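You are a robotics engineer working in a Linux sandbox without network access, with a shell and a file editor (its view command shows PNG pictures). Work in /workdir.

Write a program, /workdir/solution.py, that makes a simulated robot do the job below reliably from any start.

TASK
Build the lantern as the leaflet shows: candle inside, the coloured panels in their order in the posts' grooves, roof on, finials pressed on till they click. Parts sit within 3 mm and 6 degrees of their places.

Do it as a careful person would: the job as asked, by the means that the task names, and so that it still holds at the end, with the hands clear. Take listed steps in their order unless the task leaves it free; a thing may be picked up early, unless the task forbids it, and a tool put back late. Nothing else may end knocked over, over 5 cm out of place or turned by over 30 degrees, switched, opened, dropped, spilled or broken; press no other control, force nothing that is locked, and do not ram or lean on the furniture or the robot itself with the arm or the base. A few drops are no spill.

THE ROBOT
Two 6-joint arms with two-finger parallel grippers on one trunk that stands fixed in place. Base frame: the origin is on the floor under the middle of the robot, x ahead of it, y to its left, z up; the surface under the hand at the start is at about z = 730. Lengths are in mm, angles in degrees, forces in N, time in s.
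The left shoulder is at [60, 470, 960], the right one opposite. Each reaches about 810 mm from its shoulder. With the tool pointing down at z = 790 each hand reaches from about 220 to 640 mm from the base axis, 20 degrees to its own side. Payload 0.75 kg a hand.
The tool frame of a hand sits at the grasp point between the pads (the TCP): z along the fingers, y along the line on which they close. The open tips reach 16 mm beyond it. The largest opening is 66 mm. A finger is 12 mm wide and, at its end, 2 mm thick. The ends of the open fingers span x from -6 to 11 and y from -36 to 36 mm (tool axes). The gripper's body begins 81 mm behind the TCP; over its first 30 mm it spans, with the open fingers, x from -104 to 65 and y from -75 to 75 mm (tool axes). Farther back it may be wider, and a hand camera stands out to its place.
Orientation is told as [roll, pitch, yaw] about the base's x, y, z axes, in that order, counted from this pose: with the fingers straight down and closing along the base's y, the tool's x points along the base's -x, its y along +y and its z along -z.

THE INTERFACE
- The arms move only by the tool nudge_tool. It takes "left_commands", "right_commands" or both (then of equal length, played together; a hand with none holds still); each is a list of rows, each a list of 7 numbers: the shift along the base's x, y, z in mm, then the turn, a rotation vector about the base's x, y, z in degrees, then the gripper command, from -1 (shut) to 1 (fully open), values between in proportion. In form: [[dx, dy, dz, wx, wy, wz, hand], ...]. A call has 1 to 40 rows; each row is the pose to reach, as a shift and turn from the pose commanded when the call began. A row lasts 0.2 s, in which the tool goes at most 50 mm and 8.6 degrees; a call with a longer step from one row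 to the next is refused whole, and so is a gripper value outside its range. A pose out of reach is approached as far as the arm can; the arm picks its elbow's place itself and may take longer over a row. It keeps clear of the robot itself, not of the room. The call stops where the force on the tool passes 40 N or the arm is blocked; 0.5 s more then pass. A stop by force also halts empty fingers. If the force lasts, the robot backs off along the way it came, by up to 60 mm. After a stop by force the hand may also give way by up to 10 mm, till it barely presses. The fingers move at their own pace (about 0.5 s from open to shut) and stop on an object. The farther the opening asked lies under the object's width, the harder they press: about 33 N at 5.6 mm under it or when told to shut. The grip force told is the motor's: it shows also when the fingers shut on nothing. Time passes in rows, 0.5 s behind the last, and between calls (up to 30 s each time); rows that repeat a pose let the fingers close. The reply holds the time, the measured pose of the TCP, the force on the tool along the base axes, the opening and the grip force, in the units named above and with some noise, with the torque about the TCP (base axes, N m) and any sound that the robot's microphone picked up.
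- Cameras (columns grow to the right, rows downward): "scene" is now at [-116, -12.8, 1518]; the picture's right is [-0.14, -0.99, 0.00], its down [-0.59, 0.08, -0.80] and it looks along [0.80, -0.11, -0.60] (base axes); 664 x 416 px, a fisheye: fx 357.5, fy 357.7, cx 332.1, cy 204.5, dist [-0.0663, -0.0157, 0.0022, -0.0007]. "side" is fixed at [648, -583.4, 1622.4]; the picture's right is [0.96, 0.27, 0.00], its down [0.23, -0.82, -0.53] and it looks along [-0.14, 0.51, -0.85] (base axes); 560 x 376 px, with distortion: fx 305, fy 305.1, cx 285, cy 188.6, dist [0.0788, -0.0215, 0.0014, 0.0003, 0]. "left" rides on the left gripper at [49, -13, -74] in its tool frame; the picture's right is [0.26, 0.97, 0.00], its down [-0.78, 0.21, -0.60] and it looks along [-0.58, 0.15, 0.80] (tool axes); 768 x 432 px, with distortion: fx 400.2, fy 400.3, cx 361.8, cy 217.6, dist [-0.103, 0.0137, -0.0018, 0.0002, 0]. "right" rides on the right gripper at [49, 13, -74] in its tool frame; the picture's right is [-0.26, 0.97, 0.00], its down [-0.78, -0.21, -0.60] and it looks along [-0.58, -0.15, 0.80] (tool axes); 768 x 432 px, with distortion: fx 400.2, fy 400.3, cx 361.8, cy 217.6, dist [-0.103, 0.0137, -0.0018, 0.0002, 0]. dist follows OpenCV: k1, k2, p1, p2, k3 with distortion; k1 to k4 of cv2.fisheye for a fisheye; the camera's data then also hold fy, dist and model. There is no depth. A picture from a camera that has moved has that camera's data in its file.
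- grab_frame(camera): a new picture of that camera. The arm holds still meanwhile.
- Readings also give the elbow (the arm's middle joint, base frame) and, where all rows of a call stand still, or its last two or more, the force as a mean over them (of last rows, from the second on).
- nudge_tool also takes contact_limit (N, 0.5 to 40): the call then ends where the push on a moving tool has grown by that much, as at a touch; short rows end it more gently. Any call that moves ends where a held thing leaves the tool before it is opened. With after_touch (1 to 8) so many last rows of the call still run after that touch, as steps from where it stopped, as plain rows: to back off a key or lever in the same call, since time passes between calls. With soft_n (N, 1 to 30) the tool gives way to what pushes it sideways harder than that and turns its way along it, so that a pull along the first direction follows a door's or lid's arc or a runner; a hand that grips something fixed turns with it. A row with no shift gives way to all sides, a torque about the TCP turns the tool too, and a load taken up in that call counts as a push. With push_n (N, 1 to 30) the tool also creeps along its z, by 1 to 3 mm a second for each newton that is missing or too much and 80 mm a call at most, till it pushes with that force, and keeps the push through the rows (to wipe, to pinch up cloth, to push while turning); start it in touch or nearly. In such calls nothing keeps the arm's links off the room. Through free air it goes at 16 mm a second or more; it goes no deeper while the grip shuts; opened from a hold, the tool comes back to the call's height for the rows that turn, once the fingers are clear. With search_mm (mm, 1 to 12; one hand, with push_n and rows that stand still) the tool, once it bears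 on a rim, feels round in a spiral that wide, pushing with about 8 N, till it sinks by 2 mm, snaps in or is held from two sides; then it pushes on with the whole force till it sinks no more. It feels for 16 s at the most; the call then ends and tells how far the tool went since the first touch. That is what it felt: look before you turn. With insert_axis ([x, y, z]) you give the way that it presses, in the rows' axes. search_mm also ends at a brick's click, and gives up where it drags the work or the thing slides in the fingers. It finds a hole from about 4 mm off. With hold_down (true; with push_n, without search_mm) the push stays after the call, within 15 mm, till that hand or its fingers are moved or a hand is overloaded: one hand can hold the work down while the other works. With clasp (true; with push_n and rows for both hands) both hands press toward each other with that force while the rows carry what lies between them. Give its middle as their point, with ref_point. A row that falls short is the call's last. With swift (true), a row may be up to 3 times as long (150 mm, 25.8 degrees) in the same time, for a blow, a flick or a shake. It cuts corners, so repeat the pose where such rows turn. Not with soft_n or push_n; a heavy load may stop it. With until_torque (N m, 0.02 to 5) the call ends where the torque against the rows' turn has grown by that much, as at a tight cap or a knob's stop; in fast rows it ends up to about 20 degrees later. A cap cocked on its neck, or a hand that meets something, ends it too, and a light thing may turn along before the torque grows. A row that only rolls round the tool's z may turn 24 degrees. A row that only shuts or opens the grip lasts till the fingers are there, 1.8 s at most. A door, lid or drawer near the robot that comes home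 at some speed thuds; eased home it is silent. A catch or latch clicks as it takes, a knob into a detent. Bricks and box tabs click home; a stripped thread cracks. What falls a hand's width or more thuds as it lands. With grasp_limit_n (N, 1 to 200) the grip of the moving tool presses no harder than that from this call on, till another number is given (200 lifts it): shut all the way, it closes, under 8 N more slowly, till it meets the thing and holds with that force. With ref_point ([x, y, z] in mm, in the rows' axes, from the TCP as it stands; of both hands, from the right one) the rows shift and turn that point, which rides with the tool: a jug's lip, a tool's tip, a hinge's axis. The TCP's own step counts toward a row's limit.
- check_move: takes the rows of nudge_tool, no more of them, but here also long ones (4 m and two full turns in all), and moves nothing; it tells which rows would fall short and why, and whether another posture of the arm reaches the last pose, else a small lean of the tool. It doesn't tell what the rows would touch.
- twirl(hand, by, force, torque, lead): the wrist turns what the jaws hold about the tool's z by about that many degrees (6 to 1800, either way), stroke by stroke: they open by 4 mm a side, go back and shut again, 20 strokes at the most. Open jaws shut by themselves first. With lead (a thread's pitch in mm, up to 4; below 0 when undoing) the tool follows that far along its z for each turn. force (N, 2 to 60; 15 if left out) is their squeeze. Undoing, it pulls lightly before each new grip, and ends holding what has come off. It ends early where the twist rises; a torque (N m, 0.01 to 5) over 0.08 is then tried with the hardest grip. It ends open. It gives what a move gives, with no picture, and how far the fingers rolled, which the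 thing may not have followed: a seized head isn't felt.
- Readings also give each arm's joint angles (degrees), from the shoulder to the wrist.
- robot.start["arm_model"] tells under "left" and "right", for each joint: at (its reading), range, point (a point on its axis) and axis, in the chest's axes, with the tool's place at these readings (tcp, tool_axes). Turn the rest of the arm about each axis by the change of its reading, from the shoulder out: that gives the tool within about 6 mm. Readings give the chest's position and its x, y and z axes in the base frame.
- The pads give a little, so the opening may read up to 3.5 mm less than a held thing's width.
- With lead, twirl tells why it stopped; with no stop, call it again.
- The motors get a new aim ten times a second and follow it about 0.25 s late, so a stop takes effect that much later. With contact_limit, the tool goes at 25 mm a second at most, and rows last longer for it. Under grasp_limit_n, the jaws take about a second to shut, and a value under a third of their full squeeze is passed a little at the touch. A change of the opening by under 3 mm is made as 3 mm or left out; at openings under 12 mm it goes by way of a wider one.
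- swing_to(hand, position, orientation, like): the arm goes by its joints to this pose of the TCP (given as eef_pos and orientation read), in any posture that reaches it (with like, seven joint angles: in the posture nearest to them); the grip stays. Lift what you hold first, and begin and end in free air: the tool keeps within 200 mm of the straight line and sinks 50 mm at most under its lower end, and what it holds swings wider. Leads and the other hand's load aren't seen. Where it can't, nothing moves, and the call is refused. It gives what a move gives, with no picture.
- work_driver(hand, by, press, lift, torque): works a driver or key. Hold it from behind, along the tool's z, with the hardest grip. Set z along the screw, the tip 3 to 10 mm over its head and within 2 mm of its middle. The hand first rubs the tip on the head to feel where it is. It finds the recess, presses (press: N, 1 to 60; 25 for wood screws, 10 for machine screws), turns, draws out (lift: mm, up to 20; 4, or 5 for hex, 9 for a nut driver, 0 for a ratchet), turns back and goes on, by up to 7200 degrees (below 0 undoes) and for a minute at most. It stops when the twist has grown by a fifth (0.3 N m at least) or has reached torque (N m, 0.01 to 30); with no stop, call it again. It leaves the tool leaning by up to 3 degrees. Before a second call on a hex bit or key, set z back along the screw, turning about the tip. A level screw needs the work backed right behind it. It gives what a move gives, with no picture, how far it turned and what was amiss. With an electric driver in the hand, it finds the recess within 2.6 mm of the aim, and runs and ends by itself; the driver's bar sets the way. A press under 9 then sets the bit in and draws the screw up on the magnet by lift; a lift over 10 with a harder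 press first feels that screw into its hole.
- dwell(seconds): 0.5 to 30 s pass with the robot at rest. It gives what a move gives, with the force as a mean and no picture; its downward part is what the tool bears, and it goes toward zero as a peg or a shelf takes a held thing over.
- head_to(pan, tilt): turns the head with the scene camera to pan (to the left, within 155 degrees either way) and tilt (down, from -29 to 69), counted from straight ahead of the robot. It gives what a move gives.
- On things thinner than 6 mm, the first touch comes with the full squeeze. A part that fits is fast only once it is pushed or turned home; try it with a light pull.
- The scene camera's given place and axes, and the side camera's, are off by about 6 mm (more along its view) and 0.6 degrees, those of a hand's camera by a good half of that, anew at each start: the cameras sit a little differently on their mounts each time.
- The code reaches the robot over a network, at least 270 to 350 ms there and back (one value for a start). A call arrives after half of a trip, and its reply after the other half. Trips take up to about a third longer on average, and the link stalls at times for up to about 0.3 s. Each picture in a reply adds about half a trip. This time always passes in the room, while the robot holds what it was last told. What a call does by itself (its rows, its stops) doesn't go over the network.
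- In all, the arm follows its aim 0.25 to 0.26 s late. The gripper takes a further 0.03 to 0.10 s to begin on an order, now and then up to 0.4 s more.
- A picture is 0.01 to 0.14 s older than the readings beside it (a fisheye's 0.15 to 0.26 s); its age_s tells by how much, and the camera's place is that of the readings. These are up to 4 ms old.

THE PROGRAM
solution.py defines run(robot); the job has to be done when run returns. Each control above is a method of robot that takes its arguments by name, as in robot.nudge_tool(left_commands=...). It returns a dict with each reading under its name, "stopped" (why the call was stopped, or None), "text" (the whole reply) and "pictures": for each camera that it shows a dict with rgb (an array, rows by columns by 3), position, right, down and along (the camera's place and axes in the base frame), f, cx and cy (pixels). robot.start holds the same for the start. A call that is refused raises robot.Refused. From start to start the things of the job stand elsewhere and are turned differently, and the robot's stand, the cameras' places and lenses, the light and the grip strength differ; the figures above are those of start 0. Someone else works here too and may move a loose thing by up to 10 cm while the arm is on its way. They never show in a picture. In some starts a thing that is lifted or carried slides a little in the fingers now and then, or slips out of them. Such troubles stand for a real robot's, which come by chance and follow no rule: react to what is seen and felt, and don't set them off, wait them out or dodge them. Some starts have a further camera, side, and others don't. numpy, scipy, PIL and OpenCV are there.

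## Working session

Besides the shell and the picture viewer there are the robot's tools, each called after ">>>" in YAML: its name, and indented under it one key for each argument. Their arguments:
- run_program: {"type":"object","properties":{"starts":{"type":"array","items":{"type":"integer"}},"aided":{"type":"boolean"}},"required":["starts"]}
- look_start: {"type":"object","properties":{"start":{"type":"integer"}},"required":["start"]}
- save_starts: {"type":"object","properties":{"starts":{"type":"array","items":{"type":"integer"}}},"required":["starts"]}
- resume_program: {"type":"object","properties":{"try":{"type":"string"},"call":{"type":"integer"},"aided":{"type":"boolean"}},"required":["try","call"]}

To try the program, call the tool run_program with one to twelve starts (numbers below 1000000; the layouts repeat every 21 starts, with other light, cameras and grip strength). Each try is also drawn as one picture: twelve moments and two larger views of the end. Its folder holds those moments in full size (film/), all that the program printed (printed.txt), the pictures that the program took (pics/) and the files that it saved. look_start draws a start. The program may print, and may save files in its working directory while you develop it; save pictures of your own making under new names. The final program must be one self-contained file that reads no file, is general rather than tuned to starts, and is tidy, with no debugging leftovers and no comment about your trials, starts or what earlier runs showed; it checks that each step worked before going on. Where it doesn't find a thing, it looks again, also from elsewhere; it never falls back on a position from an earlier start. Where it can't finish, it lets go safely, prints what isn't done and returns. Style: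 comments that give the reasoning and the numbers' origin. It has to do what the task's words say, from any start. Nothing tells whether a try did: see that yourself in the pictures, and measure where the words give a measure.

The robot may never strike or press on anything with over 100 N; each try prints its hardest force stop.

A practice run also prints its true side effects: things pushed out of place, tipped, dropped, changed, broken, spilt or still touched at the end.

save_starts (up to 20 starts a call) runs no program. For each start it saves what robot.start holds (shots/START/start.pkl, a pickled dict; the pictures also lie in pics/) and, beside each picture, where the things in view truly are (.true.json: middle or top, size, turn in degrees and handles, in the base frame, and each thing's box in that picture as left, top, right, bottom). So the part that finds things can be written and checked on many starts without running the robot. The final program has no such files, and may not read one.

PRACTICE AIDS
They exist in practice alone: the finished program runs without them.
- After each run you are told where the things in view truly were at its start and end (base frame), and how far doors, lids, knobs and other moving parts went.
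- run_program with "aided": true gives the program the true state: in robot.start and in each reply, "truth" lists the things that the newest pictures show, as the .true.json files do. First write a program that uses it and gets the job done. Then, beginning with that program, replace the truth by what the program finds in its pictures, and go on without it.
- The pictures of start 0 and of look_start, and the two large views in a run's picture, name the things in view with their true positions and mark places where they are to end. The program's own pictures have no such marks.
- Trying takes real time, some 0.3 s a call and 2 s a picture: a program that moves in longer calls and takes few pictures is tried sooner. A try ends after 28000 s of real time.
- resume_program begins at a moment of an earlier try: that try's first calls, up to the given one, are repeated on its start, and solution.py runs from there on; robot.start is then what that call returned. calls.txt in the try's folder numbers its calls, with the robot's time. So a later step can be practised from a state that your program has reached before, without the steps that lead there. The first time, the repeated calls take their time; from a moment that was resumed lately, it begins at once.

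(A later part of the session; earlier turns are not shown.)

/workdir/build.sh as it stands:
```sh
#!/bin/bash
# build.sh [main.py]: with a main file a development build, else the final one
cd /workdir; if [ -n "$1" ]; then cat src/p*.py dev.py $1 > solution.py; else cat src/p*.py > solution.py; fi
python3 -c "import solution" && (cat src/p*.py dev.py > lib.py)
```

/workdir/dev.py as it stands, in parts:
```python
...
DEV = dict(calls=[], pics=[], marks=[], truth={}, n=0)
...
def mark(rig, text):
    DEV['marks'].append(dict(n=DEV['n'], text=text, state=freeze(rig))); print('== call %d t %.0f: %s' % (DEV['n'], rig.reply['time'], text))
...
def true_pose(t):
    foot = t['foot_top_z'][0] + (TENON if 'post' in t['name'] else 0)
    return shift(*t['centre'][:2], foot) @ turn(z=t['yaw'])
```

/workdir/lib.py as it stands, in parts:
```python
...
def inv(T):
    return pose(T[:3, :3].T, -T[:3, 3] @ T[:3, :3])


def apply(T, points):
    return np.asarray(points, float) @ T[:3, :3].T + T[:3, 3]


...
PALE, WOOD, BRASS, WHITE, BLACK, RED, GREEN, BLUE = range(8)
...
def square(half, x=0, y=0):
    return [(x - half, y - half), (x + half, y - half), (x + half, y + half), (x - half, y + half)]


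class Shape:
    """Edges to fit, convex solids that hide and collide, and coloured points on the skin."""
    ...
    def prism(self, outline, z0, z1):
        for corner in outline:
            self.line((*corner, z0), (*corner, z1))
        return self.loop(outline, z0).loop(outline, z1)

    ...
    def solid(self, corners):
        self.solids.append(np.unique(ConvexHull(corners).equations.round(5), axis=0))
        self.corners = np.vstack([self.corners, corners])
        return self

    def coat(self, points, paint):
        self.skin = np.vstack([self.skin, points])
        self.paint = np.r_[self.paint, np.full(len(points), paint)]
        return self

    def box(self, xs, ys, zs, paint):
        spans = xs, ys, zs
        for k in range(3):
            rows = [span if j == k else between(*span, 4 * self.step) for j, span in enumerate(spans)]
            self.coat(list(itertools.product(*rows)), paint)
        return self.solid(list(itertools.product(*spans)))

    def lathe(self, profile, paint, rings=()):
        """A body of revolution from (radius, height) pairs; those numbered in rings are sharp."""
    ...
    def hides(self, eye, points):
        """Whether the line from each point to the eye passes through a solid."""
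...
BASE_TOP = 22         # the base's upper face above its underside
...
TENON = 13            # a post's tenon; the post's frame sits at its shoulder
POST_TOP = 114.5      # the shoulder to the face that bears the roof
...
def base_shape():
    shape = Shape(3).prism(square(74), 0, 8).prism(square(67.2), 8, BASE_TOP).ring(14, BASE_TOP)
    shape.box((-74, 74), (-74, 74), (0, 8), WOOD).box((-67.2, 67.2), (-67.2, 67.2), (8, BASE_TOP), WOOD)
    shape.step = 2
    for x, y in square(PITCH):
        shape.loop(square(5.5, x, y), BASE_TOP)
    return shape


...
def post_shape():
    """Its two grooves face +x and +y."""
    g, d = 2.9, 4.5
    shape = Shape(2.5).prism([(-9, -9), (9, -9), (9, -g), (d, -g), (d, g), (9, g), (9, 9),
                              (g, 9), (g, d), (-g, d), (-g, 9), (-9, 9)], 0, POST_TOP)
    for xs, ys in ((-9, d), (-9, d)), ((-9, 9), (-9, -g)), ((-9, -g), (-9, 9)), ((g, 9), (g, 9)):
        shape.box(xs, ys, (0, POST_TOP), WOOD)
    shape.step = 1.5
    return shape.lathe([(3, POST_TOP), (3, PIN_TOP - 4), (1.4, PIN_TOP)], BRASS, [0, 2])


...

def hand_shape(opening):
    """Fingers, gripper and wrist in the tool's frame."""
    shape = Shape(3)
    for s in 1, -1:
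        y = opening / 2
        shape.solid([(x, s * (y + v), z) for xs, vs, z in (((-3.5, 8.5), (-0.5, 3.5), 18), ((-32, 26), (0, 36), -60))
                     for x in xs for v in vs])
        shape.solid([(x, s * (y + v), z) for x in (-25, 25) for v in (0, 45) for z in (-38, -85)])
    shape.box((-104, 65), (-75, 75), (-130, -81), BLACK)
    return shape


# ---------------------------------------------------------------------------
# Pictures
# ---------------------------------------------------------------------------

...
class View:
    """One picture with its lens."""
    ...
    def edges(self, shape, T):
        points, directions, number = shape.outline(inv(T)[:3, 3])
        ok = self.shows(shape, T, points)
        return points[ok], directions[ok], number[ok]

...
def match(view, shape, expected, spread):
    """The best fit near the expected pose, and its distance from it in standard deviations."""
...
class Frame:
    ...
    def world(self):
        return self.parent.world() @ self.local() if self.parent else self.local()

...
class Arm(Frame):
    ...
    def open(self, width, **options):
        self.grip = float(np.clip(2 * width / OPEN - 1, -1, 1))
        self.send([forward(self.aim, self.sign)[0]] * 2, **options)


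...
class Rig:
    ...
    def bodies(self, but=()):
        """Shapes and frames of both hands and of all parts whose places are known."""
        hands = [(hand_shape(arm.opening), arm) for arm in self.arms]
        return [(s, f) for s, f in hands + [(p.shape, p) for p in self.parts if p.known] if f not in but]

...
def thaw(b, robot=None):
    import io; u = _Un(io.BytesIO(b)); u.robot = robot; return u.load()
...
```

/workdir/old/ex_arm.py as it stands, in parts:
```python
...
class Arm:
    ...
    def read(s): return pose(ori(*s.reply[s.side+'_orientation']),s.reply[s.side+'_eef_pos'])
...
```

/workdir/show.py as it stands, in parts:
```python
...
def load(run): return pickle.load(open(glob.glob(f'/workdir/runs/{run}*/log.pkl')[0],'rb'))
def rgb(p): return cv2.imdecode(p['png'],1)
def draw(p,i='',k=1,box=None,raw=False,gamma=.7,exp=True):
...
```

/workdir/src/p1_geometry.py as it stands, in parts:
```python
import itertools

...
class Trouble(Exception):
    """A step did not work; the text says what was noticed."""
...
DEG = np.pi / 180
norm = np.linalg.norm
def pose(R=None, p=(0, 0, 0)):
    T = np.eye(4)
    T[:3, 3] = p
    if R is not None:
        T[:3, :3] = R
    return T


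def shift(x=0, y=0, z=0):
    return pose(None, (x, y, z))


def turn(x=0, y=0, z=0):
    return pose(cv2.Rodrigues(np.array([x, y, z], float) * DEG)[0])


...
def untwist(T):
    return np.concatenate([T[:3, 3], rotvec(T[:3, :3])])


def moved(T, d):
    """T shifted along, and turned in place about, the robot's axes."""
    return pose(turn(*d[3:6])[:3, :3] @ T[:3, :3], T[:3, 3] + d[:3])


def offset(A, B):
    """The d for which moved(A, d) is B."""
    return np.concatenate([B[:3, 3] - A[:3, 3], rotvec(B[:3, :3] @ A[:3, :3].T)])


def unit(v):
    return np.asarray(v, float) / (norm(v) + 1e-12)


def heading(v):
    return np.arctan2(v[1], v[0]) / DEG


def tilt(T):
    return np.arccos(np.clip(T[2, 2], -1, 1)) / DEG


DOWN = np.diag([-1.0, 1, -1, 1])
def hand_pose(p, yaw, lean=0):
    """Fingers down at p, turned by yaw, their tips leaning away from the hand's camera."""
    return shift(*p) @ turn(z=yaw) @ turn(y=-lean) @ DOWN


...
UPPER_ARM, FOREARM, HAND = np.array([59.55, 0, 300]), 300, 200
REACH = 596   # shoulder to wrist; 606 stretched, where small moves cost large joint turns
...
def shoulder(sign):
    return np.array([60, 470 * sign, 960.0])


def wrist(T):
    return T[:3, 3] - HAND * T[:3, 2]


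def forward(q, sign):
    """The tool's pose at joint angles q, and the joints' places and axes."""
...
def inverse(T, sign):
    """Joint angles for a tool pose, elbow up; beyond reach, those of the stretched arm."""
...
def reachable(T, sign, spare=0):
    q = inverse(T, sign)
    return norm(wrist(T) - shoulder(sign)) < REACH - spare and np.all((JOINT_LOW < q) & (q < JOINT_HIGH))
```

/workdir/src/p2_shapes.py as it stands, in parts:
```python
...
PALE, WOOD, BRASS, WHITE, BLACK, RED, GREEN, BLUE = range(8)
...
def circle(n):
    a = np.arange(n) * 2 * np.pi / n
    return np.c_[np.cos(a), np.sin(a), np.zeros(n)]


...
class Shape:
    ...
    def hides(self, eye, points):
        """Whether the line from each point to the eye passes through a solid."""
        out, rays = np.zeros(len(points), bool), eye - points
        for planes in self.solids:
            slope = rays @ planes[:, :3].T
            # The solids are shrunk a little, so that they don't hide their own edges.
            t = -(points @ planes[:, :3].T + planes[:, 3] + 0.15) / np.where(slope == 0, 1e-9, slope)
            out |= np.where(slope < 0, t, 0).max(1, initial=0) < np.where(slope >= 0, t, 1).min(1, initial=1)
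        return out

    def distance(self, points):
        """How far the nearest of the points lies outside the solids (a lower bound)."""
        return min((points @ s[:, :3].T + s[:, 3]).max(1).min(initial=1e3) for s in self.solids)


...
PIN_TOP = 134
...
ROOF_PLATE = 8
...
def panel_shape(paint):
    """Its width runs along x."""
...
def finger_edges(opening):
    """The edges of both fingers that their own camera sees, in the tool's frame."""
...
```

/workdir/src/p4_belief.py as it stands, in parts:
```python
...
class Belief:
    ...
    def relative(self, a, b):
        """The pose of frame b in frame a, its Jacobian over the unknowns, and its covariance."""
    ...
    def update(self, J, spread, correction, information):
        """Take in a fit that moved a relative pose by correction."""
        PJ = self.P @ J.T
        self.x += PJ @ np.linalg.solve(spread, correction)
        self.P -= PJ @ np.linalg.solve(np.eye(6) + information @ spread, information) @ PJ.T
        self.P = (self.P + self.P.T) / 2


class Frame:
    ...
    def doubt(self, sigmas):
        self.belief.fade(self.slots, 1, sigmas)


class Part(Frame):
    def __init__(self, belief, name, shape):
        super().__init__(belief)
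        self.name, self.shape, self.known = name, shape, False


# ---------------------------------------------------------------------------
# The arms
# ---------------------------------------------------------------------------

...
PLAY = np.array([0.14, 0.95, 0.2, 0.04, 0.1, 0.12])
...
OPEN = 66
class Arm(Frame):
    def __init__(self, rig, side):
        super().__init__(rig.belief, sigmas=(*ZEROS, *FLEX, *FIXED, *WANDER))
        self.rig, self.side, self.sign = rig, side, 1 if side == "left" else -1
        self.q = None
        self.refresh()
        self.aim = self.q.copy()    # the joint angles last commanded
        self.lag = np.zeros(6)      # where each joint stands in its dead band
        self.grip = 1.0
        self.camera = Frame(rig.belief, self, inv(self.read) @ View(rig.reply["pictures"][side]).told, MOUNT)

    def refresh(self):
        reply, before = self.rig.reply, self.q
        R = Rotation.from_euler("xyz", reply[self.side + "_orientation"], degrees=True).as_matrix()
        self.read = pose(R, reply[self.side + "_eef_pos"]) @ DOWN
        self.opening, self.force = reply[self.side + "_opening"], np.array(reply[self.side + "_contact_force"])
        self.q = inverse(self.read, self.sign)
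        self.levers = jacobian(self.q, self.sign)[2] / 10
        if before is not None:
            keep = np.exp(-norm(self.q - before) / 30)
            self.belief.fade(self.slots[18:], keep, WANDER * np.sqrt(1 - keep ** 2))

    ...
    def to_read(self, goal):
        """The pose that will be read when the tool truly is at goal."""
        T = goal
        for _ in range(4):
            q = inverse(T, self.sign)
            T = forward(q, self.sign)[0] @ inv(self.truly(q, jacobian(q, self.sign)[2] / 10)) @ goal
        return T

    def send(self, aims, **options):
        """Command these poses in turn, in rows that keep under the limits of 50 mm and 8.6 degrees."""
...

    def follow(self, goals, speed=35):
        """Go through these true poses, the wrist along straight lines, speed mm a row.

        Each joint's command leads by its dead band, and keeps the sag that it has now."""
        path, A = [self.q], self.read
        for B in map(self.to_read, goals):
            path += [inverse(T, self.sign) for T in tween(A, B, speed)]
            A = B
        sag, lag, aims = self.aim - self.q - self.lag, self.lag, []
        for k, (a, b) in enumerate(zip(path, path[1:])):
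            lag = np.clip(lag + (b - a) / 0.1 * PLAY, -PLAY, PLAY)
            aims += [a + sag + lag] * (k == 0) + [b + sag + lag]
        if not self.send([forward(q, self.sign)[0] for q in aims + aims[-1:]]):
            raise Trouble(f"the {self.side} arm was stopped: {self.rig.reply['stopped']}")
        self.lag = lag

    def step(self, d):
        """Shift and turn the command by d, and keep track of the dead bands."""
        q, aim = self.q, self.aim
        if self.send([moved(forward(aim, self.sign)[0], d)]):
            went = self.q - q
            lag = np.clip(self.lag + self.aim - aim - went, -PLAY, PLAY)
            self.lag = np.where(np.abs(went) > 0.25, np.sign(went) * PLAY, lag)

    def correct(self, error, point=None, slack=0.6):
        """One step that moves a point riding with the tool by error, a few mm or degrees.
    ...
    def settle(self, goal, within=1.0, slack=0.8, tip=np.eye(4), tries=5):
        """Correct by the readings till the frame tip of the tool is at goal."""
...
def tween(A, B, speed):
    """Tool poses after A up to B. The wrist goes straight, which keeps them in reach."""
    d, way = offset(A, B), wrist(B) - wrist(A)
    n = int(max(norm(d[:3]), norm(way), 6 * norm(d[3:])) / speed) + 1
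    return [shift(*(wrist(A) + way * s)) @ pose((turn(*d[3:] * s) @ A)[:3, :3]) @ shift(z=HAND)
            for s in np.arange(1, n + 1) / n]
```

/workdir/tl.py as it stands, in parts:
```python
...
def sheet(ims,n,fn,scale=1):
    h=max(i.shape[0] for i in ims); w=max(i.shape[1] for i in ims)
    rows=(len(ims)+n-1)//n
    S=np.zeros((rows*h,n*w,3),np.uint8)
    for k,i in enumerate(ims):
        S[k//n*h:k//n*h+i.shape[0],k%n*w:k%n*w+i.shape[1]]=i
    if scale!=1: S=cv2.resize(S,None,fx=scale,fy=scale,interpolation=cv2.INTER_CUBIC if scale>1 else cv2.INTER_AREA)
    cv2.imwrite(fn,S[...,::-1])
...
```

View /workdir/v/a.png

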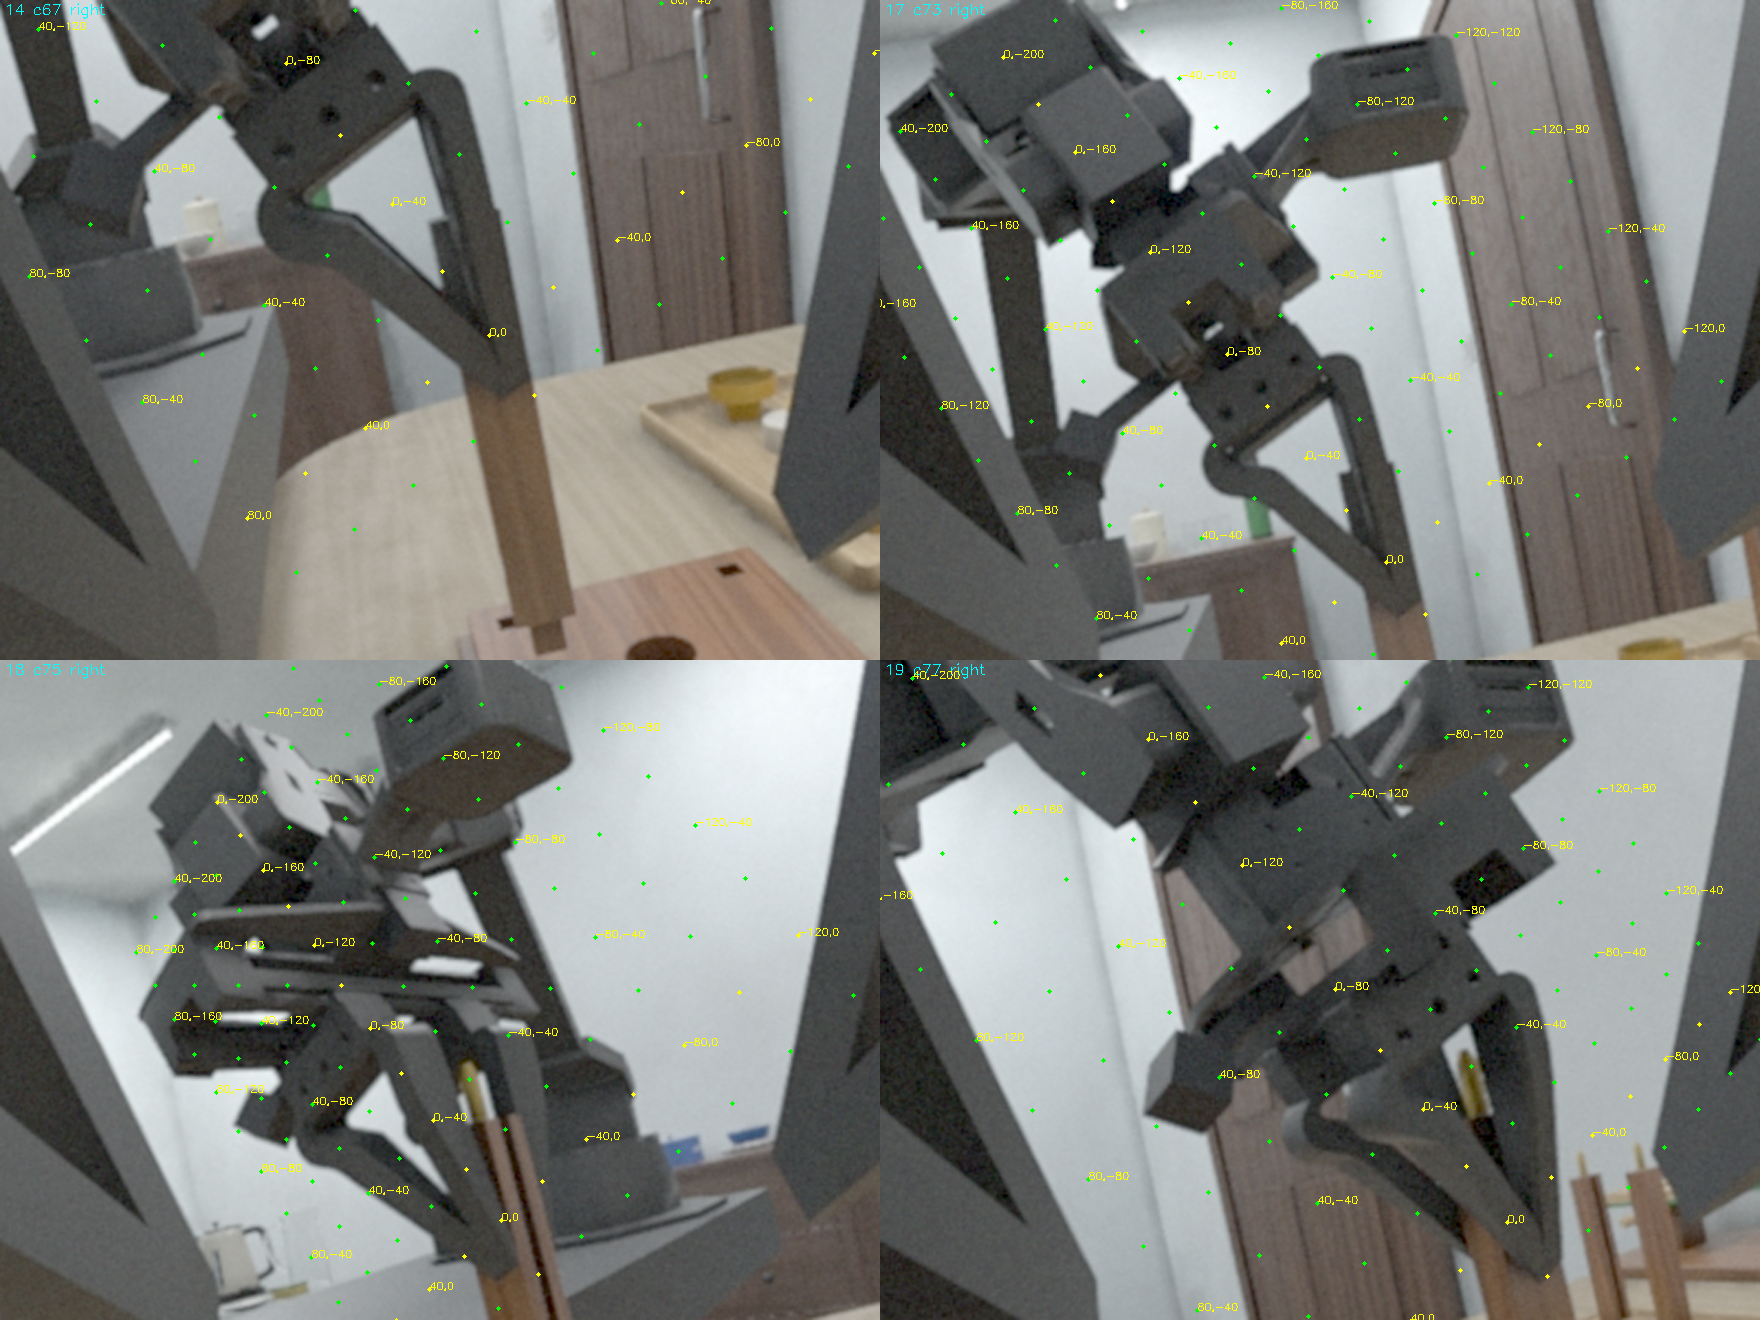

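```bash
cd /workdir && python3 - <<'E'
s=open('src/p2_shapes.py').read()
a=s.index('def hand_shape'); 
s=s[:a]+'''def hand_shape(opening):
    """Fingers, gripper and wrist in the tool's frame, traced from the other hand's pictures."""
    shape = Shape(3)
    # Each finger's wedge, knuckle and root, as cross-sections: x, y outward from the pad, z.
    pieces = ([((-3.5, 8.5), (-0.2, 3.8), 18), ((-30, 23), (5, 31), -50)],
              [((12, 21), (6, 36), -36), ((8, 31), (7, 42), -44), ((8, 31), (7, 42), -58)],
              [((-30, 24), (5, 42), -50), ((-24, 24), (5, 42), -81)])
    for s, sections in itertools.product((1, -1), pieces):
        corners = [(x, s * (opening / 2 + y), z) for xs, ys, z in sections for x in xs for y in ys]
        shape.solid(corners).coat(corners, BLACK)
    shape.box((-32, 32), (-75, 75), (-128, -81), BLACK).box((-42, 42), (-42, 42), (-225, -128), BLACK)
    return shape.box((-107, -32), (-24, 24), (-145, -92), BLACK)


'''
s=s.replace('''    g, d = 2.9, 4.5
    shape = Shape(2.5)''','''    g, d = 3.1, 4.5
    shape = Shape(2.5)''').replace('''    shape.step = 1.5
    return shape.lathe([(3, POST_TOP)''','''    shape.step = 1.5
    shape.prism(square(4.9), -TENON, 0).box((-4.9, 4.9), (-4.9, 4.9), (-TENON, 0), WOOD)
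    return shape.lathe([(3, POST_TOP)''')
s=s.replace("prism(square(74), 0, 8).prism(square(67.2), 8, BASE_TOP)","prism(square(73.8), 0.9, 7.9).prism(square(66.85), 7.9, BASE_TOP)").replace("(-74, 74), (-74, 74), (0, 8), WOOD).box((-67.2, 67.2), (-67.2, 67.2), (8, BASE_TOP)","(-73.8, 73.8), (-73.8, 73.8), (0.9, 7.9), WOOD).box((-66.85, 66.85), (-66.85, 66.85), (7.9, BASE_TOP)").replace("square(5.5, x, y)","square(5.6, x, y)")
open('src/p2_shapes.py','w').write(s)
E
./build.sh x1.py; cat > q.py <<'E'
from lib import *
import show
from tl import sheet
D=show.load('011'); ims=[]
for i in (0,11,13,18):
    p=D['pics'][i]; rig=thaw(D['pics'][max(i,2)]['state']); v=View(dict(p['meta'],rgb=show.rgb(p))); cam=getattr(rig,p['cam'][0]).camera
    im=show.draw(p,i,1,None,raw=True,gamma=.5)
    for arm in rig.arms:
        T=inv(cam.world())@arm.world(); sh=hand_shape(arm.opening)
        g=np.mgrid[0:768:2,0:432:2].reshape(2,-1).T.astype(float); n=cv2.undistortPoints(g[:,None],np.array([[v.focal[0],0,v.centre[0]],[0,v.focal[1],v.centre[1]],[0,0,1]]),v.dist)[:,0]
        m=sh.hides(inv(T)[:3,3],apply(inv(T),np.c_[n,np.ones(len(n))]*1000)).reshape(384,216).T[::-1,::-1]
        m=cv2.resize(m.astype(np.uint8),(768,432),interpolation=0); im[cv2.morphologyEx(m,cv2.MORPH_GRADIENT,np.ones((2,2)))>0]=(0,255,0)
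    ims.append(im)
sheet(ims,2,'v/a.png')
E
python3 q.py
```

```text
(no output)
```

View /workdir/v/a.png

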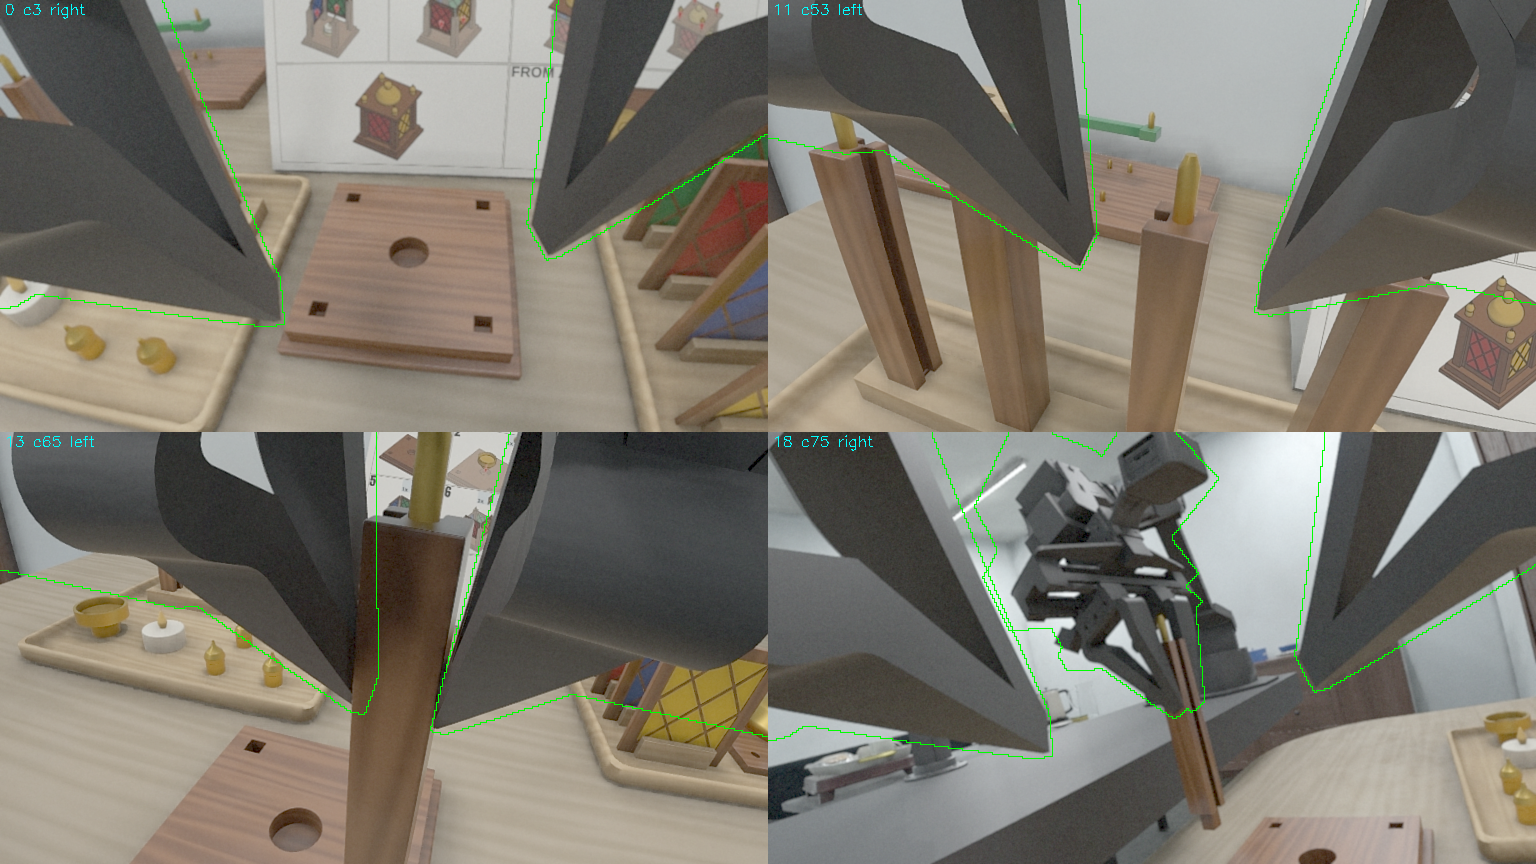

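```bash
cd /workdir
python3 - <<'E'
s=open('src/p2_shapes.py').read()
s=s.replace('''    return shape.box((-107, -32), (-24, 24), (-145, -92), BLACK)
''','''    return shape.box((-107, -32), (-24, 24), (-145, -92), BLACK).box((34, 66), (-26, 26), (-100, -62), BLACK)
''')
s=s.replace('''        for planes in self.solids:
            slope''','''        for planes in self.solids:
            if (planes[:, :3] @ eye + planes[:, 3]).max() < 0:
                continue   # the camera's own housing
            slope''')
s=s.replace('''    def distance(self, points):
        """How far the nearest of the points lies outside the solids (a lower bound)."""
        return min((points @ s[:, :3].T + s[:, 3]).max(1).min(initial=1e3) for s in self.solids)
''','''    def distance(self, points, far=60):
        """How far the nearest of the points lies outside the solids (a lower bound, far at most)."""
        near = points[((points > self.corners.min(0) - far) & (points < self.corners.max(0) + far)).all(1)]
        return min((near @ s[:, :3].T + s[:, 3]).max(1).min(initial=far) for s in self.solids)

    def cloud(self):
        return np.vstack([self.skin, self.corners[::2]] + [points[::3] for points, _ in self.edges])
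''')
s=s.replace("def hand_shape(opening):","@functools.lru_cache(None)\ndef hand_shape(opening):")
open('src/p2_shapes.py','w').write(s)
s=open('src/p1_geometry.py').read()
s=s.replace("import itertools","import functools\nimport itertools")
open('src/p1_geometry.py','w').write(s)
s=open('src/p4_belief.py').read()
s=s.replace('''class Part(Frame):
    def __init__(self, belief, name, shape):
        super().__init__(belief)
        self.name, self.shape, self.known = name, shape, False
''','''class Part(Frame):
    def __init__(self, belief, name, kind, shape):
        super().__init__(belief)
        self.name, self.kind, self.shape = name, kind, shape
        self.known = self.fitted = False   # whether its place is known, and whether it is in the lantern

    def at(self, x=0, y=0, z=0):
        return apply(self.world(), (x, y, z))
''')
s=s.replace('''        self.grip = 1.0
''','''        self.sag = np.zeros(6)      # how far, beyond that, it hangs off its command in free air
        self.grip = 1.0
''')
s=s.replace('''    def refresh(self):
        reply, before = self.rig.reply, self.q
        R = Rotation.from_euler("xyz", reply[self.side + "_orientation"], degrees=True).as_matrix()
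        self.read = pose(R, reply[self.side + "_eef_pos"]) @ DOWN
''','''    def refresh(self, read=None):
        reply, before = self.rig.reply, self.q
        R = Rotation.from_euler("xyz", reply[self.side + "_orientation"], degrees=True).as_matrix()
        self.read = pose(R, reply[self.side + "_eef_pos"]) @ DOWN if read is None else read
''')
a=s.index('    def follow(self'); b=s.index('    def step(self')
s=s[:a]+'''    def drive(self, path, touching=False):
        """Go through these joint angles, one a row, each joint's command leading by its dead band.

        While the hand touches something, the sag last seen in free air is used."""
        if not touching:
            self.sag = self.aim - self.q - self.lag
        lag, aims = self.lag, []
        for k, (a, b) in enumerate(zip([self.q] + path, path)):
            lag = np.clip(lag + (b - a) / 0.1 * PLAY, -PLAY, PLAY)
            aims += [a + self.sag + lag] * (k == 0) + [b + self.sag + lag]
        if not self.send([forward(q, self.sign)[0] for q in aims]):
            raise Trouble(f"the {self.side} arm was stopped ({self.rig.reply['stopped']})")
        self.lag = lag

    def follow(self, goal, speed=10, touching=False):
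        """Go straight to this true pose, speed mm a row."""
        self.drive([inverse(T, self.sign) for T in tween(self.read, self.to_read(goal), speed)], touching)

'''+s[b:]
s=s.replace('''    """Tool poses after A up to B. The wrist goes straight, which keeps them in reach."""
    d, way = offset(A, B), wrist(B) - wrist(A)
    n = int(max(norm(d[:3]), norm(way), 6 * norm(d[3:])) / speed) + 1
    return [shift(*(wrist(A) + way * s)) @ pose((turn(*d[3:] * s) @ A)[:3, :3]) @ shift(z=HAND)
            for s in np.arange(1, n + 1) / n]
''','''    """Poses on the straight way after A up to B, about speed mm apart."""
    d = offset(A, B)
    n = int(max(norm(d[:3]), 4 * norm(d[3:])) / speed) + 1
    return [moved(A, d * (k + 1) / n) for k in range(n)]
''')
open('src/p4_belief.py','w').write(s)
E
cat > src/p5_rig.py <<'E'
# ---------------------------------------------------------------------------
# The robot with what it knows: looking, and getting about without touching
# ---------------------------------------------------------------------------

TABLE = 730
LOW = TABLE + 22   # trays and racks reach about this high; they are not mapped, but kept above
# The front upper edge of the beam that carries the arms.
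STAND = np.array([(150, y, z) for y in range(-560, 561, 20) for z in (780, 810, 840)], float)


class Rig:
    def __init__(self, robot):
        self.robot, self.reply, self.belief = robot, robot.start, Belief()
        self.left, self.right = self.arms = [Arm(self, "left"), Arm(self, "right")]
        self.parts = []

    def call(self, control, **arguments):
        self.reply = getattr(self.robot, control)(**arguments)
        for arm in self.arms:
            arm.refresh()

    def other(self, arm):
        return self.right if arm is self.left else self.left

    def bodies(self, but=()):
        """Shapes and frames of both hands and of all parts whose places are known."""
        hands = [(hand_shape(round(arm.opening)), arm) for arm in self.arms]
        return [(s, f) for s, f in hands + [(p.shape, p) for p in self.parts if p.known] if f not in but]

    # -- looking

    def picture(self, arm):
        view = View(self.robot.grab_frame(camera=arm.side)["pictures"][arm.side])
        arm.refresh(view.told @ inv(arm.camera.nominal))   # it may have crept since the last reading
        view.camera = arm.camera
        return view

    def see(self, view, frame, shape=None, least=0.5):
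        """Fit a part in the picture and learn from it: True if it is there, False if not, None if out of sight."""
        shape = shape or frame.shape
        eye = inv(view.camera.world())
        view.cover = [(s, eye @ f.world()) for s, f in self.bodies([frame])]
        if len(view.edges(shape, eye @ frame.world())[0]) < 25:
            return None
        expected, J, spread = self.belief.relative(view.camera, frame)
        T, information, found, surprise = match(view, shape, expected, spread)
        if found < least or surprise > 5:
            return False
        self.belief.update(J, spread, untwist(inv(expected) @ T), information)
        return True

    def look(self, arm, *parts):
        view = self.picture(arm)
        return [self.see(view, part) for part in parts]

    def viewpoint(self, arm, points, distance, lean, liking, subjects=()):
        """A free pose of the open hand from which the points are in plain sight.

        liking(yaw) ranks the directions; distance and lean are kept as well as may be."""
        points = np.atleast_2d(points)
        eye, room = arm.camera.local()[:3, 3], Room(self, arm, OPEN)
        # The ray that passes between the fingertips, where the picture is widest.
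        ray = unit((-0.47, -eye[1] / 100, 0.88))
        cover = [(s, inv(f.world())) for s, f in self.bodies([arm, *subjects])]
        options = itertools.product(range(-180, 180, 15), range(-10, 55, 10), range(distance, distance + 161, 40))
        best = None
        for cost, yaw, tip, far in sorted((liking(y) + abs(t - lean) / 30 + (f - distance) / 80, y, t, f) for y, t, f in options):
            if best and cost > best[0]:
                break
            T = hand_pose((0, 0, 0), yaw, tip)
            T = shift(*points.mean(0) - apply(T, eye + far * ray)) @ T
            if reachable(T, arm.sign, 12) and room.left(T) > 25:
                cost += 4 * np.any([s.hides(apply(W @ T, eye), apply(W, points)) for s, W in cover], 0).mean()
                best = min(best or (np.inf,), (cost, len(cover), T), key=lambda b: b[0])
        if not best:
            raise Trouble(f"the {arm.side} hand has no place to look from")
        return best[2]

    # -- getting about

    def travel(self, arm, goal, opening=None):
        """Go to a pose in free air by the lowest way with room to spare, the joints turning evenly."""
        if opening is not None:
            arm.grip = 2 * opening / OPEN - 1
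        room = Room(self, arm, max(arm.opening, opening or 0))
        start, error = arm.world(), inverse(arm.to_read(goal), arm.sign) - inverse(goal, arm.sign)
        ends = [(T[:3, 3], room.left(T)) for T in (start, goal)]
        ways = []
        for height, via in itertools.product((0, 860, 920, 980, 1040, 1100), ([], [rest_pose(arm)])):
            stops = [start] + [raised(T, height, arm.sign) for T in [start] + via + [goal]] + [goal]
            path = joint_path([inverse(T, arm.sign) for T in stops], arm.sign)
            spare = np.inf
            for q in path:
                T = forward(q, arm.sign)[0]
                # On its way the arm trails by a centimetre or two; near the ends there may be less room.
                wanted = min([25] + [left - 3 + 0.15 * norm(T[:3, 3] - p) for p, left in ends])
                spare = min(spare, room.left(T) - wanted)
            ways.append((min(spare, 0) - len(path) / 100, spare, path))
            if spare >= 0 and not via:
                break
        _, spare, path = max(ways, key=lambda w: w[0])
        if spare < -15:
            raise Trouble(f"the {arm.side} hand has no free way")
        first = arm.q - inverse(start, arm.sign)
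        arm.drive([q + first + (error - first) * (k + 1) / len(path) for k, q in enumerate(path)])

    def rest(self, arm):
        if norm(arm.world()[:3, 3] - rest_pose(arm)[:3, 3]) > 30:
            self.travel(arm, rest_pose(arm))


def rest_pose(arm):
    """Beside the work and above all parts, out of the head camera's way."""
    return hand_pose((290, 340 * arm.sign, 1030), -20 * arm.sign)


def raised(T, height, sign):
    """T lifted to this height at least, and drawn toward the shoulder as far as its reach demands."""
    T = shift(z=max(0, height - T[2, 3])) @ T
    w = wrist(T) - shoulder(sign)
    most = np.sqrt(max(REACH ** 2 - w[2] ** 2, 0))
    return shift(*unit(w[:2]) * min(0, most - norm(w[:2]))) @ T


def joint_path(stops, sign):
    """Joint angles through the stops, in steps of 30 mm or 6 degrees at most."""
    path = []
    for a, b in zip(stops, stops[1:]):
        d = offset(forward(a, sign)[0], forward(b, sign)[0])
        n = int(np.ceil(max(norm(d[:3]) / 30, norm(d[3:]) / 6, np.abs(b - a).max() / 7) - 1e-3))
        path += [a + (b - a) * (k + 1) / n for k in range(n)]
    return path or stops[-1:]


class Room:
    """Tells how far a hand, with what it holds, would be from everything else."""

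    def __init__(self, rig, arm, opening, ignore=(), hands=True):
        held = [p for p in rig.parts if p.parent is arm]
        self.own = [(hand_shape(round(opening)), np.eye(4))] + [(p.shape, p.local()) for p in held if p not in ignore]
        others = rig.bodies([arm, *held, *ignore] + ([] if hands else rig.arms))
        self.cloud = np.vstack([STAND] + [apply(f.world(), s.cloud()) for s, f in others])
        self.wrist = wrist(rig.other(arm).world()) if hands else np.full(3, np.inf)

    def left(self, T, floor=LOW):
        room = norm(wrist(T) - self.wrist) - 140
        for shape, local in self.own:
            room = min(room, shape.distance(apply(inv(T @ local), self.cloud)),
                       apply(T @ local, shape.corners)[:, 2].min() - floor + 10)
        return room


E
cat > src/p6_skills.py <<'E'
# ---------------------------------------------------------------------------
# Taking a part and setting it in
# ---------------------------------------------------------------------------

PADS = shift(2, 0, 10)   # the fingers' faces part toward their roots, so they grip 7 mm from their ends
STANDOFF = 45            # a grasp begins, and a release ends, this far back along the fingers


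class Kind:
    """How a kind of part is handled.

    width: between the pads. heights: where on its axis the pads may lie, the best first.
    yaws: the hand's turns that lay the pads on its faces (None: it is round).
    entry: how far above its seat it meets what guides it. slack: its play there, to each side."""

    def __init__(self, width, heights, yaws, entry, slack):
        self.width, self.heights, self.yaws, self.entry, self.slack = width, heights, yaws, entry, slack
        self.opening = min(width + 22, OPEN)


HOLDER = Kind(48, [26.5], None, 12, 1.0)
CANDLE = Kind(38, [15.5], None, 7, 2.3)
POST = Kind(18, [50, 65, 80, 95], [0, 90, 180, 270], TENON, 0.7)
PANEL = Kind(4, [106], [0, 180], POST_TOP, 0.6)
ROOF = Kind(22, [53.5], None, PIN_TOP - POST_TOP, 2.5)
FINIAL = Kind(17, [11], None, PIN_TOP - POST_TOP - ROOF_PLATE, 1.6)
ROUND = range(0, 360, 15)


class Seat:
    """Where a part belongs. place() tells that from the guides' latest poses;
    turns are those about its axis that leave it the same; marks are the points to watch."""

    def __init__(self, place, turns, guides, marks=((0, 0, 0),)):
        self.place, self.turns, self.guides, self.marks = place, turns, guides, marks


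def strain(T, sign):
    """How awkward a pose is: near the end of reach, with the wrist nearly straight or much twisted."""
    q = inverse(T, sign)
    return (max(0, norm(wrist(T) - shoulder(sign)) - 560) / 30 + max(0, 35 - q[4]) / 15
            + (q[3] / 90) ** 2 + (q[5] / 150) ** 2)


def plan_grasp(rig, part, seat):
    """The arm, the hand's pose on the part and the part's turn in its seat that suit both ends best.

    Returns them after their cost, or None."""
    kind, source, place, options = part.kind, part.world(), seat.place(), []
    for arm in rig.arms:
        for (rank, height), yaw, lean in itertools.product(enumerate(kind.heights), kind.yaws or ROUND, range(0, 61, 5)):
            grasp = hand_pose((0, 0, height), yaw, lean) @ inv(PADS)
            take = source @ grasp
            if abs(take[2, 1]) < 0.2 and reachable(take, arm.sign) and reachable(shift(z=25) @ take, arm.sign):
                options.append((lean / 25 + rank / 4 + strain(take, arm.sign), arm, grasp))
    rooms = {arm: Room(rig, arm, kind.opening, [part], hands=False) for arm in rig.arms}
    best = None
    for cost, arm, grasp in sorted(options, key=lambda o: o[0]):
        if best and cost > best[0]:
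            break
        cost += crowding(rooms[arm], source @ grasp, part, grasp)
        for spin in seat.turns if cost < np.inf else ():
            put = place @ turn(z=spin) @ grasp
            total = cost + strain(put, arm.sign)
            if (not best or total < best[0]) and all(reachable(shift(z=up) @ put, arm.sign) for up in (0, kind.entry + 30)):
                total += crowding(rooms[arm], put, part, grasp)
                if total < (best[0] if best else np.inf):
                    best = total, arm, grasp, spin
    return best


def crowding(room, T, part, grasp):
    """A cost for lack of room round the hand at T and on its way there."""
    left = min(room.left(T @ shift(z=-back), floor=0) for back in (0, STANDOFF / 2, STANDOFF))
    return np.inf if left < 1.5 else max(0, 15 - left) / 10


def take(rig, arm, part, grasp):
    """Grip the part with the hand at grasp on it, and lift it clear."""
    kind = part.kind
    rig.travel(arm, part.world() @ grasp @ shift(z=-STANDOFF), kind.opening)
    part.doubt((1.5, 1.5, 0.3, 0.3, 0.3, 0.5))
    if rig.look(arm, part) == [False]:
        raise Trouble(f"the {part.name} is no longer where it was")
    for back, within in (STANDOFF - 10, 2), (12, 1.5), (0, 0.9):
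        goal = part.world() @ grasp @ shift(z=-back)
        arm.follow(goal, 8)
        arm.settle(goal, within)
    local = inv(arm.world()) @ part.world()
    arm.open(0)
    # The pads centre the part and turn its faces onto theirs.
    local = shift(y=-(local @ grasp @ PADS)[1, 3]) @ local
    part.put(arm, local, (1, 1, 1, 1, 1, 1))
    check_grip(arm, part)
    arm.follow(shift(z=25) @ arm.world(), 5)
    check_grip(arm, part)


def check_grip(arm, part):
    if not part.kind.width - 3.7 < arm.opening < part.kind.width + 3:
        raise Trouble(f"the {part.name} is not in the fingers (they are {arm.opening} mm apart)")


def watch(rig, arm, part, seat, away_from=None):
    """Let the free hand look at the part and its guides, from a new direction if one is named."""
    observer = rig.other(arm)
    marks = apply(seat.place() @ shift(z=part.kind.entry + 3), seat.marks)
    if away_from is None:
        liking = lambda yaw: abs(yaw + 60 * observer.sign) / 60
    else:
        liking = lambda yaw: 3 * abs(np.cos((yaw - away_from) * DEG))
    T = rig.viewpoint(observer, marks, 200, 30, liking, [part, *seat.guides])
    rig.travel(observer, T, OPEN)
    return heading(-T[:3, 0])


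def set_in(rig, arm, part, seat, spin):
    kind, observer = part.kind, rig.other(arm)
    goal = lambda up: shift(z=up) @ seat.place() @ turn(z=spin)
    tool = lambda up: goal(up) @ inv(part.local())
    height = lambda: part.at()[2] - seat.place()[2, 3]
    report = lambda text: print('  ', text, 'off', offset(goal(0), part.world()).round(2), 'F', arm.force, 'call', DEV['n'])

    rig.travel(arm, tool(kind.entry + 25))
    check_grip(arm, part)
    part.doubt((1, 1, 1, 1, 1, 1))
    first = watch(rig, arm, part, seat)
    rig.look(observer, *seat.guides, part)
    rig.look(arm, *seat.guides, part)
    arm.follow(tool(kind.entry + 12), 5)
    arm.settle(goal(kind.entry + 12), 1.5, tip=part.local())
    arm.follow(tool(kind.entry + 4), 3)
    arm.settle(goal(kind.entry + 4), 1.0, tip=part.local())
    report('hover')
    rig.look(observer, *seat.guides, part)
    report('seen')
    watch(rig, arm, part, seat, first)
    rig.look(observer, *seat.guides, part)
    report('seen')
    mark(rig, 'above ' + part.name)
    for k in range(6):
        error = offset(part.world(), goal(kind.entry + 2.5))
        if norm(error[:2]) < 0.5 * kind.slack and abs(error[2]) < 1.7:
            break
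        arm.correct(error, (arm.read @ part.local())[:3, 3], 1.0)
        report('aim')
    arm.follow(shift(z=kind.entry - 6 - height()) @ arm.world(), 1.5)
    report('push')
    for radius in 1.5, 2.5, 3.5, 4.5:
        if height() < kind.entry - 2.5:
            break
        here = forward(arm.aim, arm.sign)[0]
        arm.send([shift(*p) @ here for p in radius * circle(10)[[*range(10), 0]]] + [here])
        report('wiggle')
    if height() > kind.entry - 2.5:
        rig.look(observer, *seat.guides, part)
        raise Trouble(f"the {part.name} did not go in")
    while height() > 14:
        arm.follow(tool(max(height() - 20, 8)), 3)
        report('down')
    arm.follow(shift(z=-height() - 5) @ arm.world(), 2)
    report('seat')
    rig.look(observer, *seat.guides, part)
    report('seen')


def let_go(rig, arm, part, base):
    arm.follow(arm.world(), touching=True)
    part.put(base, inv(base.world()) @ part.world(), (1, 1, 1.5, 1, 1, 1.5))
    arm.open(part.kind.width + 14)
    arm.follow(arm.world() @ shift(z=-STANDOFF), 6)
    arm.open(OPEN)
    part.fitted = True


E
cat > x2.py <<'E'
def setup(robot):
    rig = Rig(robot); S = {'lantern base': (None, base_shape), 'candle holder': (HOLDER, holder_shape), 'battery candle': (CANDLE, candle_shape), 'grooved post': (POST, post_shape), 'domed roof': (ROOF, roof_shape), 'brass finial': (FINIAL, finial_shape)}
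    L, R = rig.arms
    for arm in rig.arms: rig.rest(arm)
    rig.call('head_to', pan=0, tilt=46); robot.grab_frame(camera='scene')
    for t in DEV['truth']:
        kind, sh = (S[t['name']][0], S[t['name']][1]()) if t['name'] in S else (PANEL, panel_shape(dict(red=RED, green=GREEN, blue=BLUE, yellow=BRASS)[t['name'].split()[0]]))
        name = t['name'].split()[0 if kind is PANEL else -1]; name += str(sum(p.name.startswith(name) for p in rig.parts))
        p = Part(rig.belief, name, kind, sh); T = true_pose(t)
        if 'base' in t['name']: T = shift(*T[:3, 3]) @ turn(z=(t['yaw'] + 45) % 90 - 45)
        p.put(None, T, (3, 3, 1, 2, .3, 2) if kind is PANEL else (3, 3, 2, 4, 4, 2) if kind in (HOLDER, CANDLE) else (3, 3, 1, .3, .3, 2)); p.known = True; rig.parts.append(p)
    base = named(rig, 'base')[0]
    for k, yaw in enumerate((15, 45)):
        rig.travel(R, rig.viewpoint(R, base.at(z=22), 260 - 50 * k, 10, lambda y: abs(y - yaw) / 30, [base]), OPEN)
        v = rig.picture(R); rig.see(v, R, finger_edges(R.opening)); rig.see(v, base)
    hook = lambda p, lean: hand_pose(p, 36, lean) @ shift(-2.5, 0, -17)
    p = base.at(z=BASE_TOP - 9); rig.travel(R, hook(p + (0, 0, 35), 25), 0); R.settle(hook(p + (0, 0, 35), 25), 1.5); R.follow(hook(p + (0, 0, 12), 25), 6); R.settle(hook(p + (0, 0, 12), 25), 1.5); R.follow(hook(p, 25), 4)
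    for G in tween(hook(p, 25), hook((312, p[1], p[2]), 10), 50) + tween(hook((312, p[1], p[2]), 10), hook((312, 8, p[2]), 10), 50):
        R.follow(G, 10); print('  drag', offset(R.world(), G).round(1), R.force)
    base.put(None, shift(*apply(R.world(), (2.5, 0, 17))[:2], base.at()[2]) @ pose(base.world()[:3, :3]), (10, 10, .5, .2, .2, 5))
    R.follow(shift(z=50) @ R.world())
    for arm in R, L:
        for k, yaw in enumerate((30, 80)):
            rig.travel(arm, rig.viewpoint(arm, base.at(z=22), 240 - 40 * k, 10 + 10 * k, lambda y: abs(y + arm.sign * yaw) / 30, [base]), OPEN)
            v = rig.picture(arm); arm is L and rig.see(v, arm, finger_edges(arm.opening)); rig.see(v, base)
        rig.rest(arm)
    return rig
def named(rig, k): return [p for p in rig.parts if p.name.startswith(k)]
CORNERS = [(1, 1), (1, -1), (-1, -1), (-1, 1)]
def fit_part(rig, parts, seat):
    base = named(rig, 'base')[0]; mark(rig, 'begin ' + parts[0].name); t = time.process_time()
    plans = [(plan_grasp(rig, p, seat), p) for p in parts if not p.fitted]
    (cost, arm, grasp, spin), part = min([p for p in plans if p[0]], key=lambda p: p[0][0])
    print('  plan', part.name, arm.side, 'cost %.1f' % cost, 'lean %.0f' % tilt(grasp @ DOWN), 'height', (grasp @ PADS)[2, 3].round(), 'yaws', round(heading(-(part.world() @ grasp)[:3, 0])), round(heading(-(seat.place() @ turn(z=spin) @ grasp)[:3, 0])), '%.1fs' % (time.process_time() - t))
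    yaw = heading(-(part.world() @ grasp)[:3, 0]) - (60 * np.sign(heading(-(part.world() @ grasp)[:3, 0])) if part.kind is PANEL else 0)
    rig.travel(arm, rig.viewpoint(arm, part.at(z=part.kind.heights[0] * .8), 200, 15, lambda y: abs(y - yaw) / 30, [part]), OPEN)
    part.doubt((2, 2, 0, 0, 0, 0))
    if not rig.look(arm, part, *[p for p in rig.parts if p is not part and not p.fitted and norm(p.at() - part.at()) < 100])[0]:
        t = [t for t in DEV['truth'] if part.name[:-1] in t['name']][0]; part.put(None, true_pose(t), (3, 3, 2, 4, 4, 2)); print('MOVED', t); return fit_part(rig, parts, seat)
    take(rig, arm, part, grasp); print('  opening', arm.opening, rig.reply[arm.side + '_finger_force'])
    set_in(rig, arm, part, seat, spin); mark(rig, 'seated ' + part.name)
    if part.kind is FINIAL: return arm, part
    let_go(rig, arm, part, base); rig.look(rig.other(arm), base, part); rig.look(arm, base, part)
    print('  RESULT', part.name, offset(seat.place() @ turn(z=spin), part.world()).round(2), untwist(part.local()).round(1))
    rig.rest(rig.other(arm)); rig.rest(arm)
def post_at(rig, c): base = named(rig, 'base')[0]; return min(named(rig, 'post'), key=lambda p: norm(p.at() - base.at(50 * c[0], 50 * c[1], 22)))
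def steps(rig):
    base, holder = named(rig, 'base')[0], named(rig, 'holder')[0]
    level = lambda p, yaw=None: shift(*p) @ pose(base.world()[:3, :3])
    yield lambda: fit_part(rig, [holder], Seat(lambda: base.world() @ shift(z=BASE_TOP - HOLDER.entry), ROUND, [base]))
    yield lambda: fit_part(rig, named(rig, 'candle'), Seat(lambda: level(holder.at(z=30.7 - CANDLE.entry)), ROUND, [base, holder]))
    for k, c in enumerate(CORNERS):
        yield lambda: fit_part(rig, named(rig, 'post'), Seat(lambda: base.world() @ shift(50 * c[0], 50 * c[1], BASE_TOP) @ turn(z=180 - 90 * k), [0], [base], [(0, 0, -TENON)]))
    for colour, k in ('blue', 3), ('green', 0), ('yellow', 1), ('red', 2):
        a, b = post_at(rig, CORNERS[k]), post_at(rig, CORNERS[(k + 1) % 4])
        def place():
            p, q = a.at(0, 4.5, POST_TOP), b.at(4.5, 0, POST_TOP); return shift(*(p + q) / 2 - (0, 0, POST_TOP)) @ turn(z=heading(q - p))
        yield lambda: fit_part(rig, named(rig, colour), Seat(place, [0, 180], [base, a, b], [(-45, 0, 0), (45, 0, 0)]))
    posts = [post_at(rig, c) for c in CORNERS]
    yield lambda: fit_part(rig, named(rig, 'roof'), Seat(lambda: level(np.mean([p.at(z=POST_TOP) for p in posts], 0)), [0, 90, 180, 270], [base, *posts]))
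    for p in posts:
        yield lambda: fit_part(rig, named(rig, 'finial'), Seat(lambda: level(p.at(z=POST_TOP + ROOF_PLATE)), ROUND, [base, *named(rig, 'roof'), p]))
def main(robot):
    rig = setup(robot)
    for k, step in enumerate(steps(rig)):
        step()
        if k == 11: break
E
./build.sh x2.py
```

```text
(no output)
```

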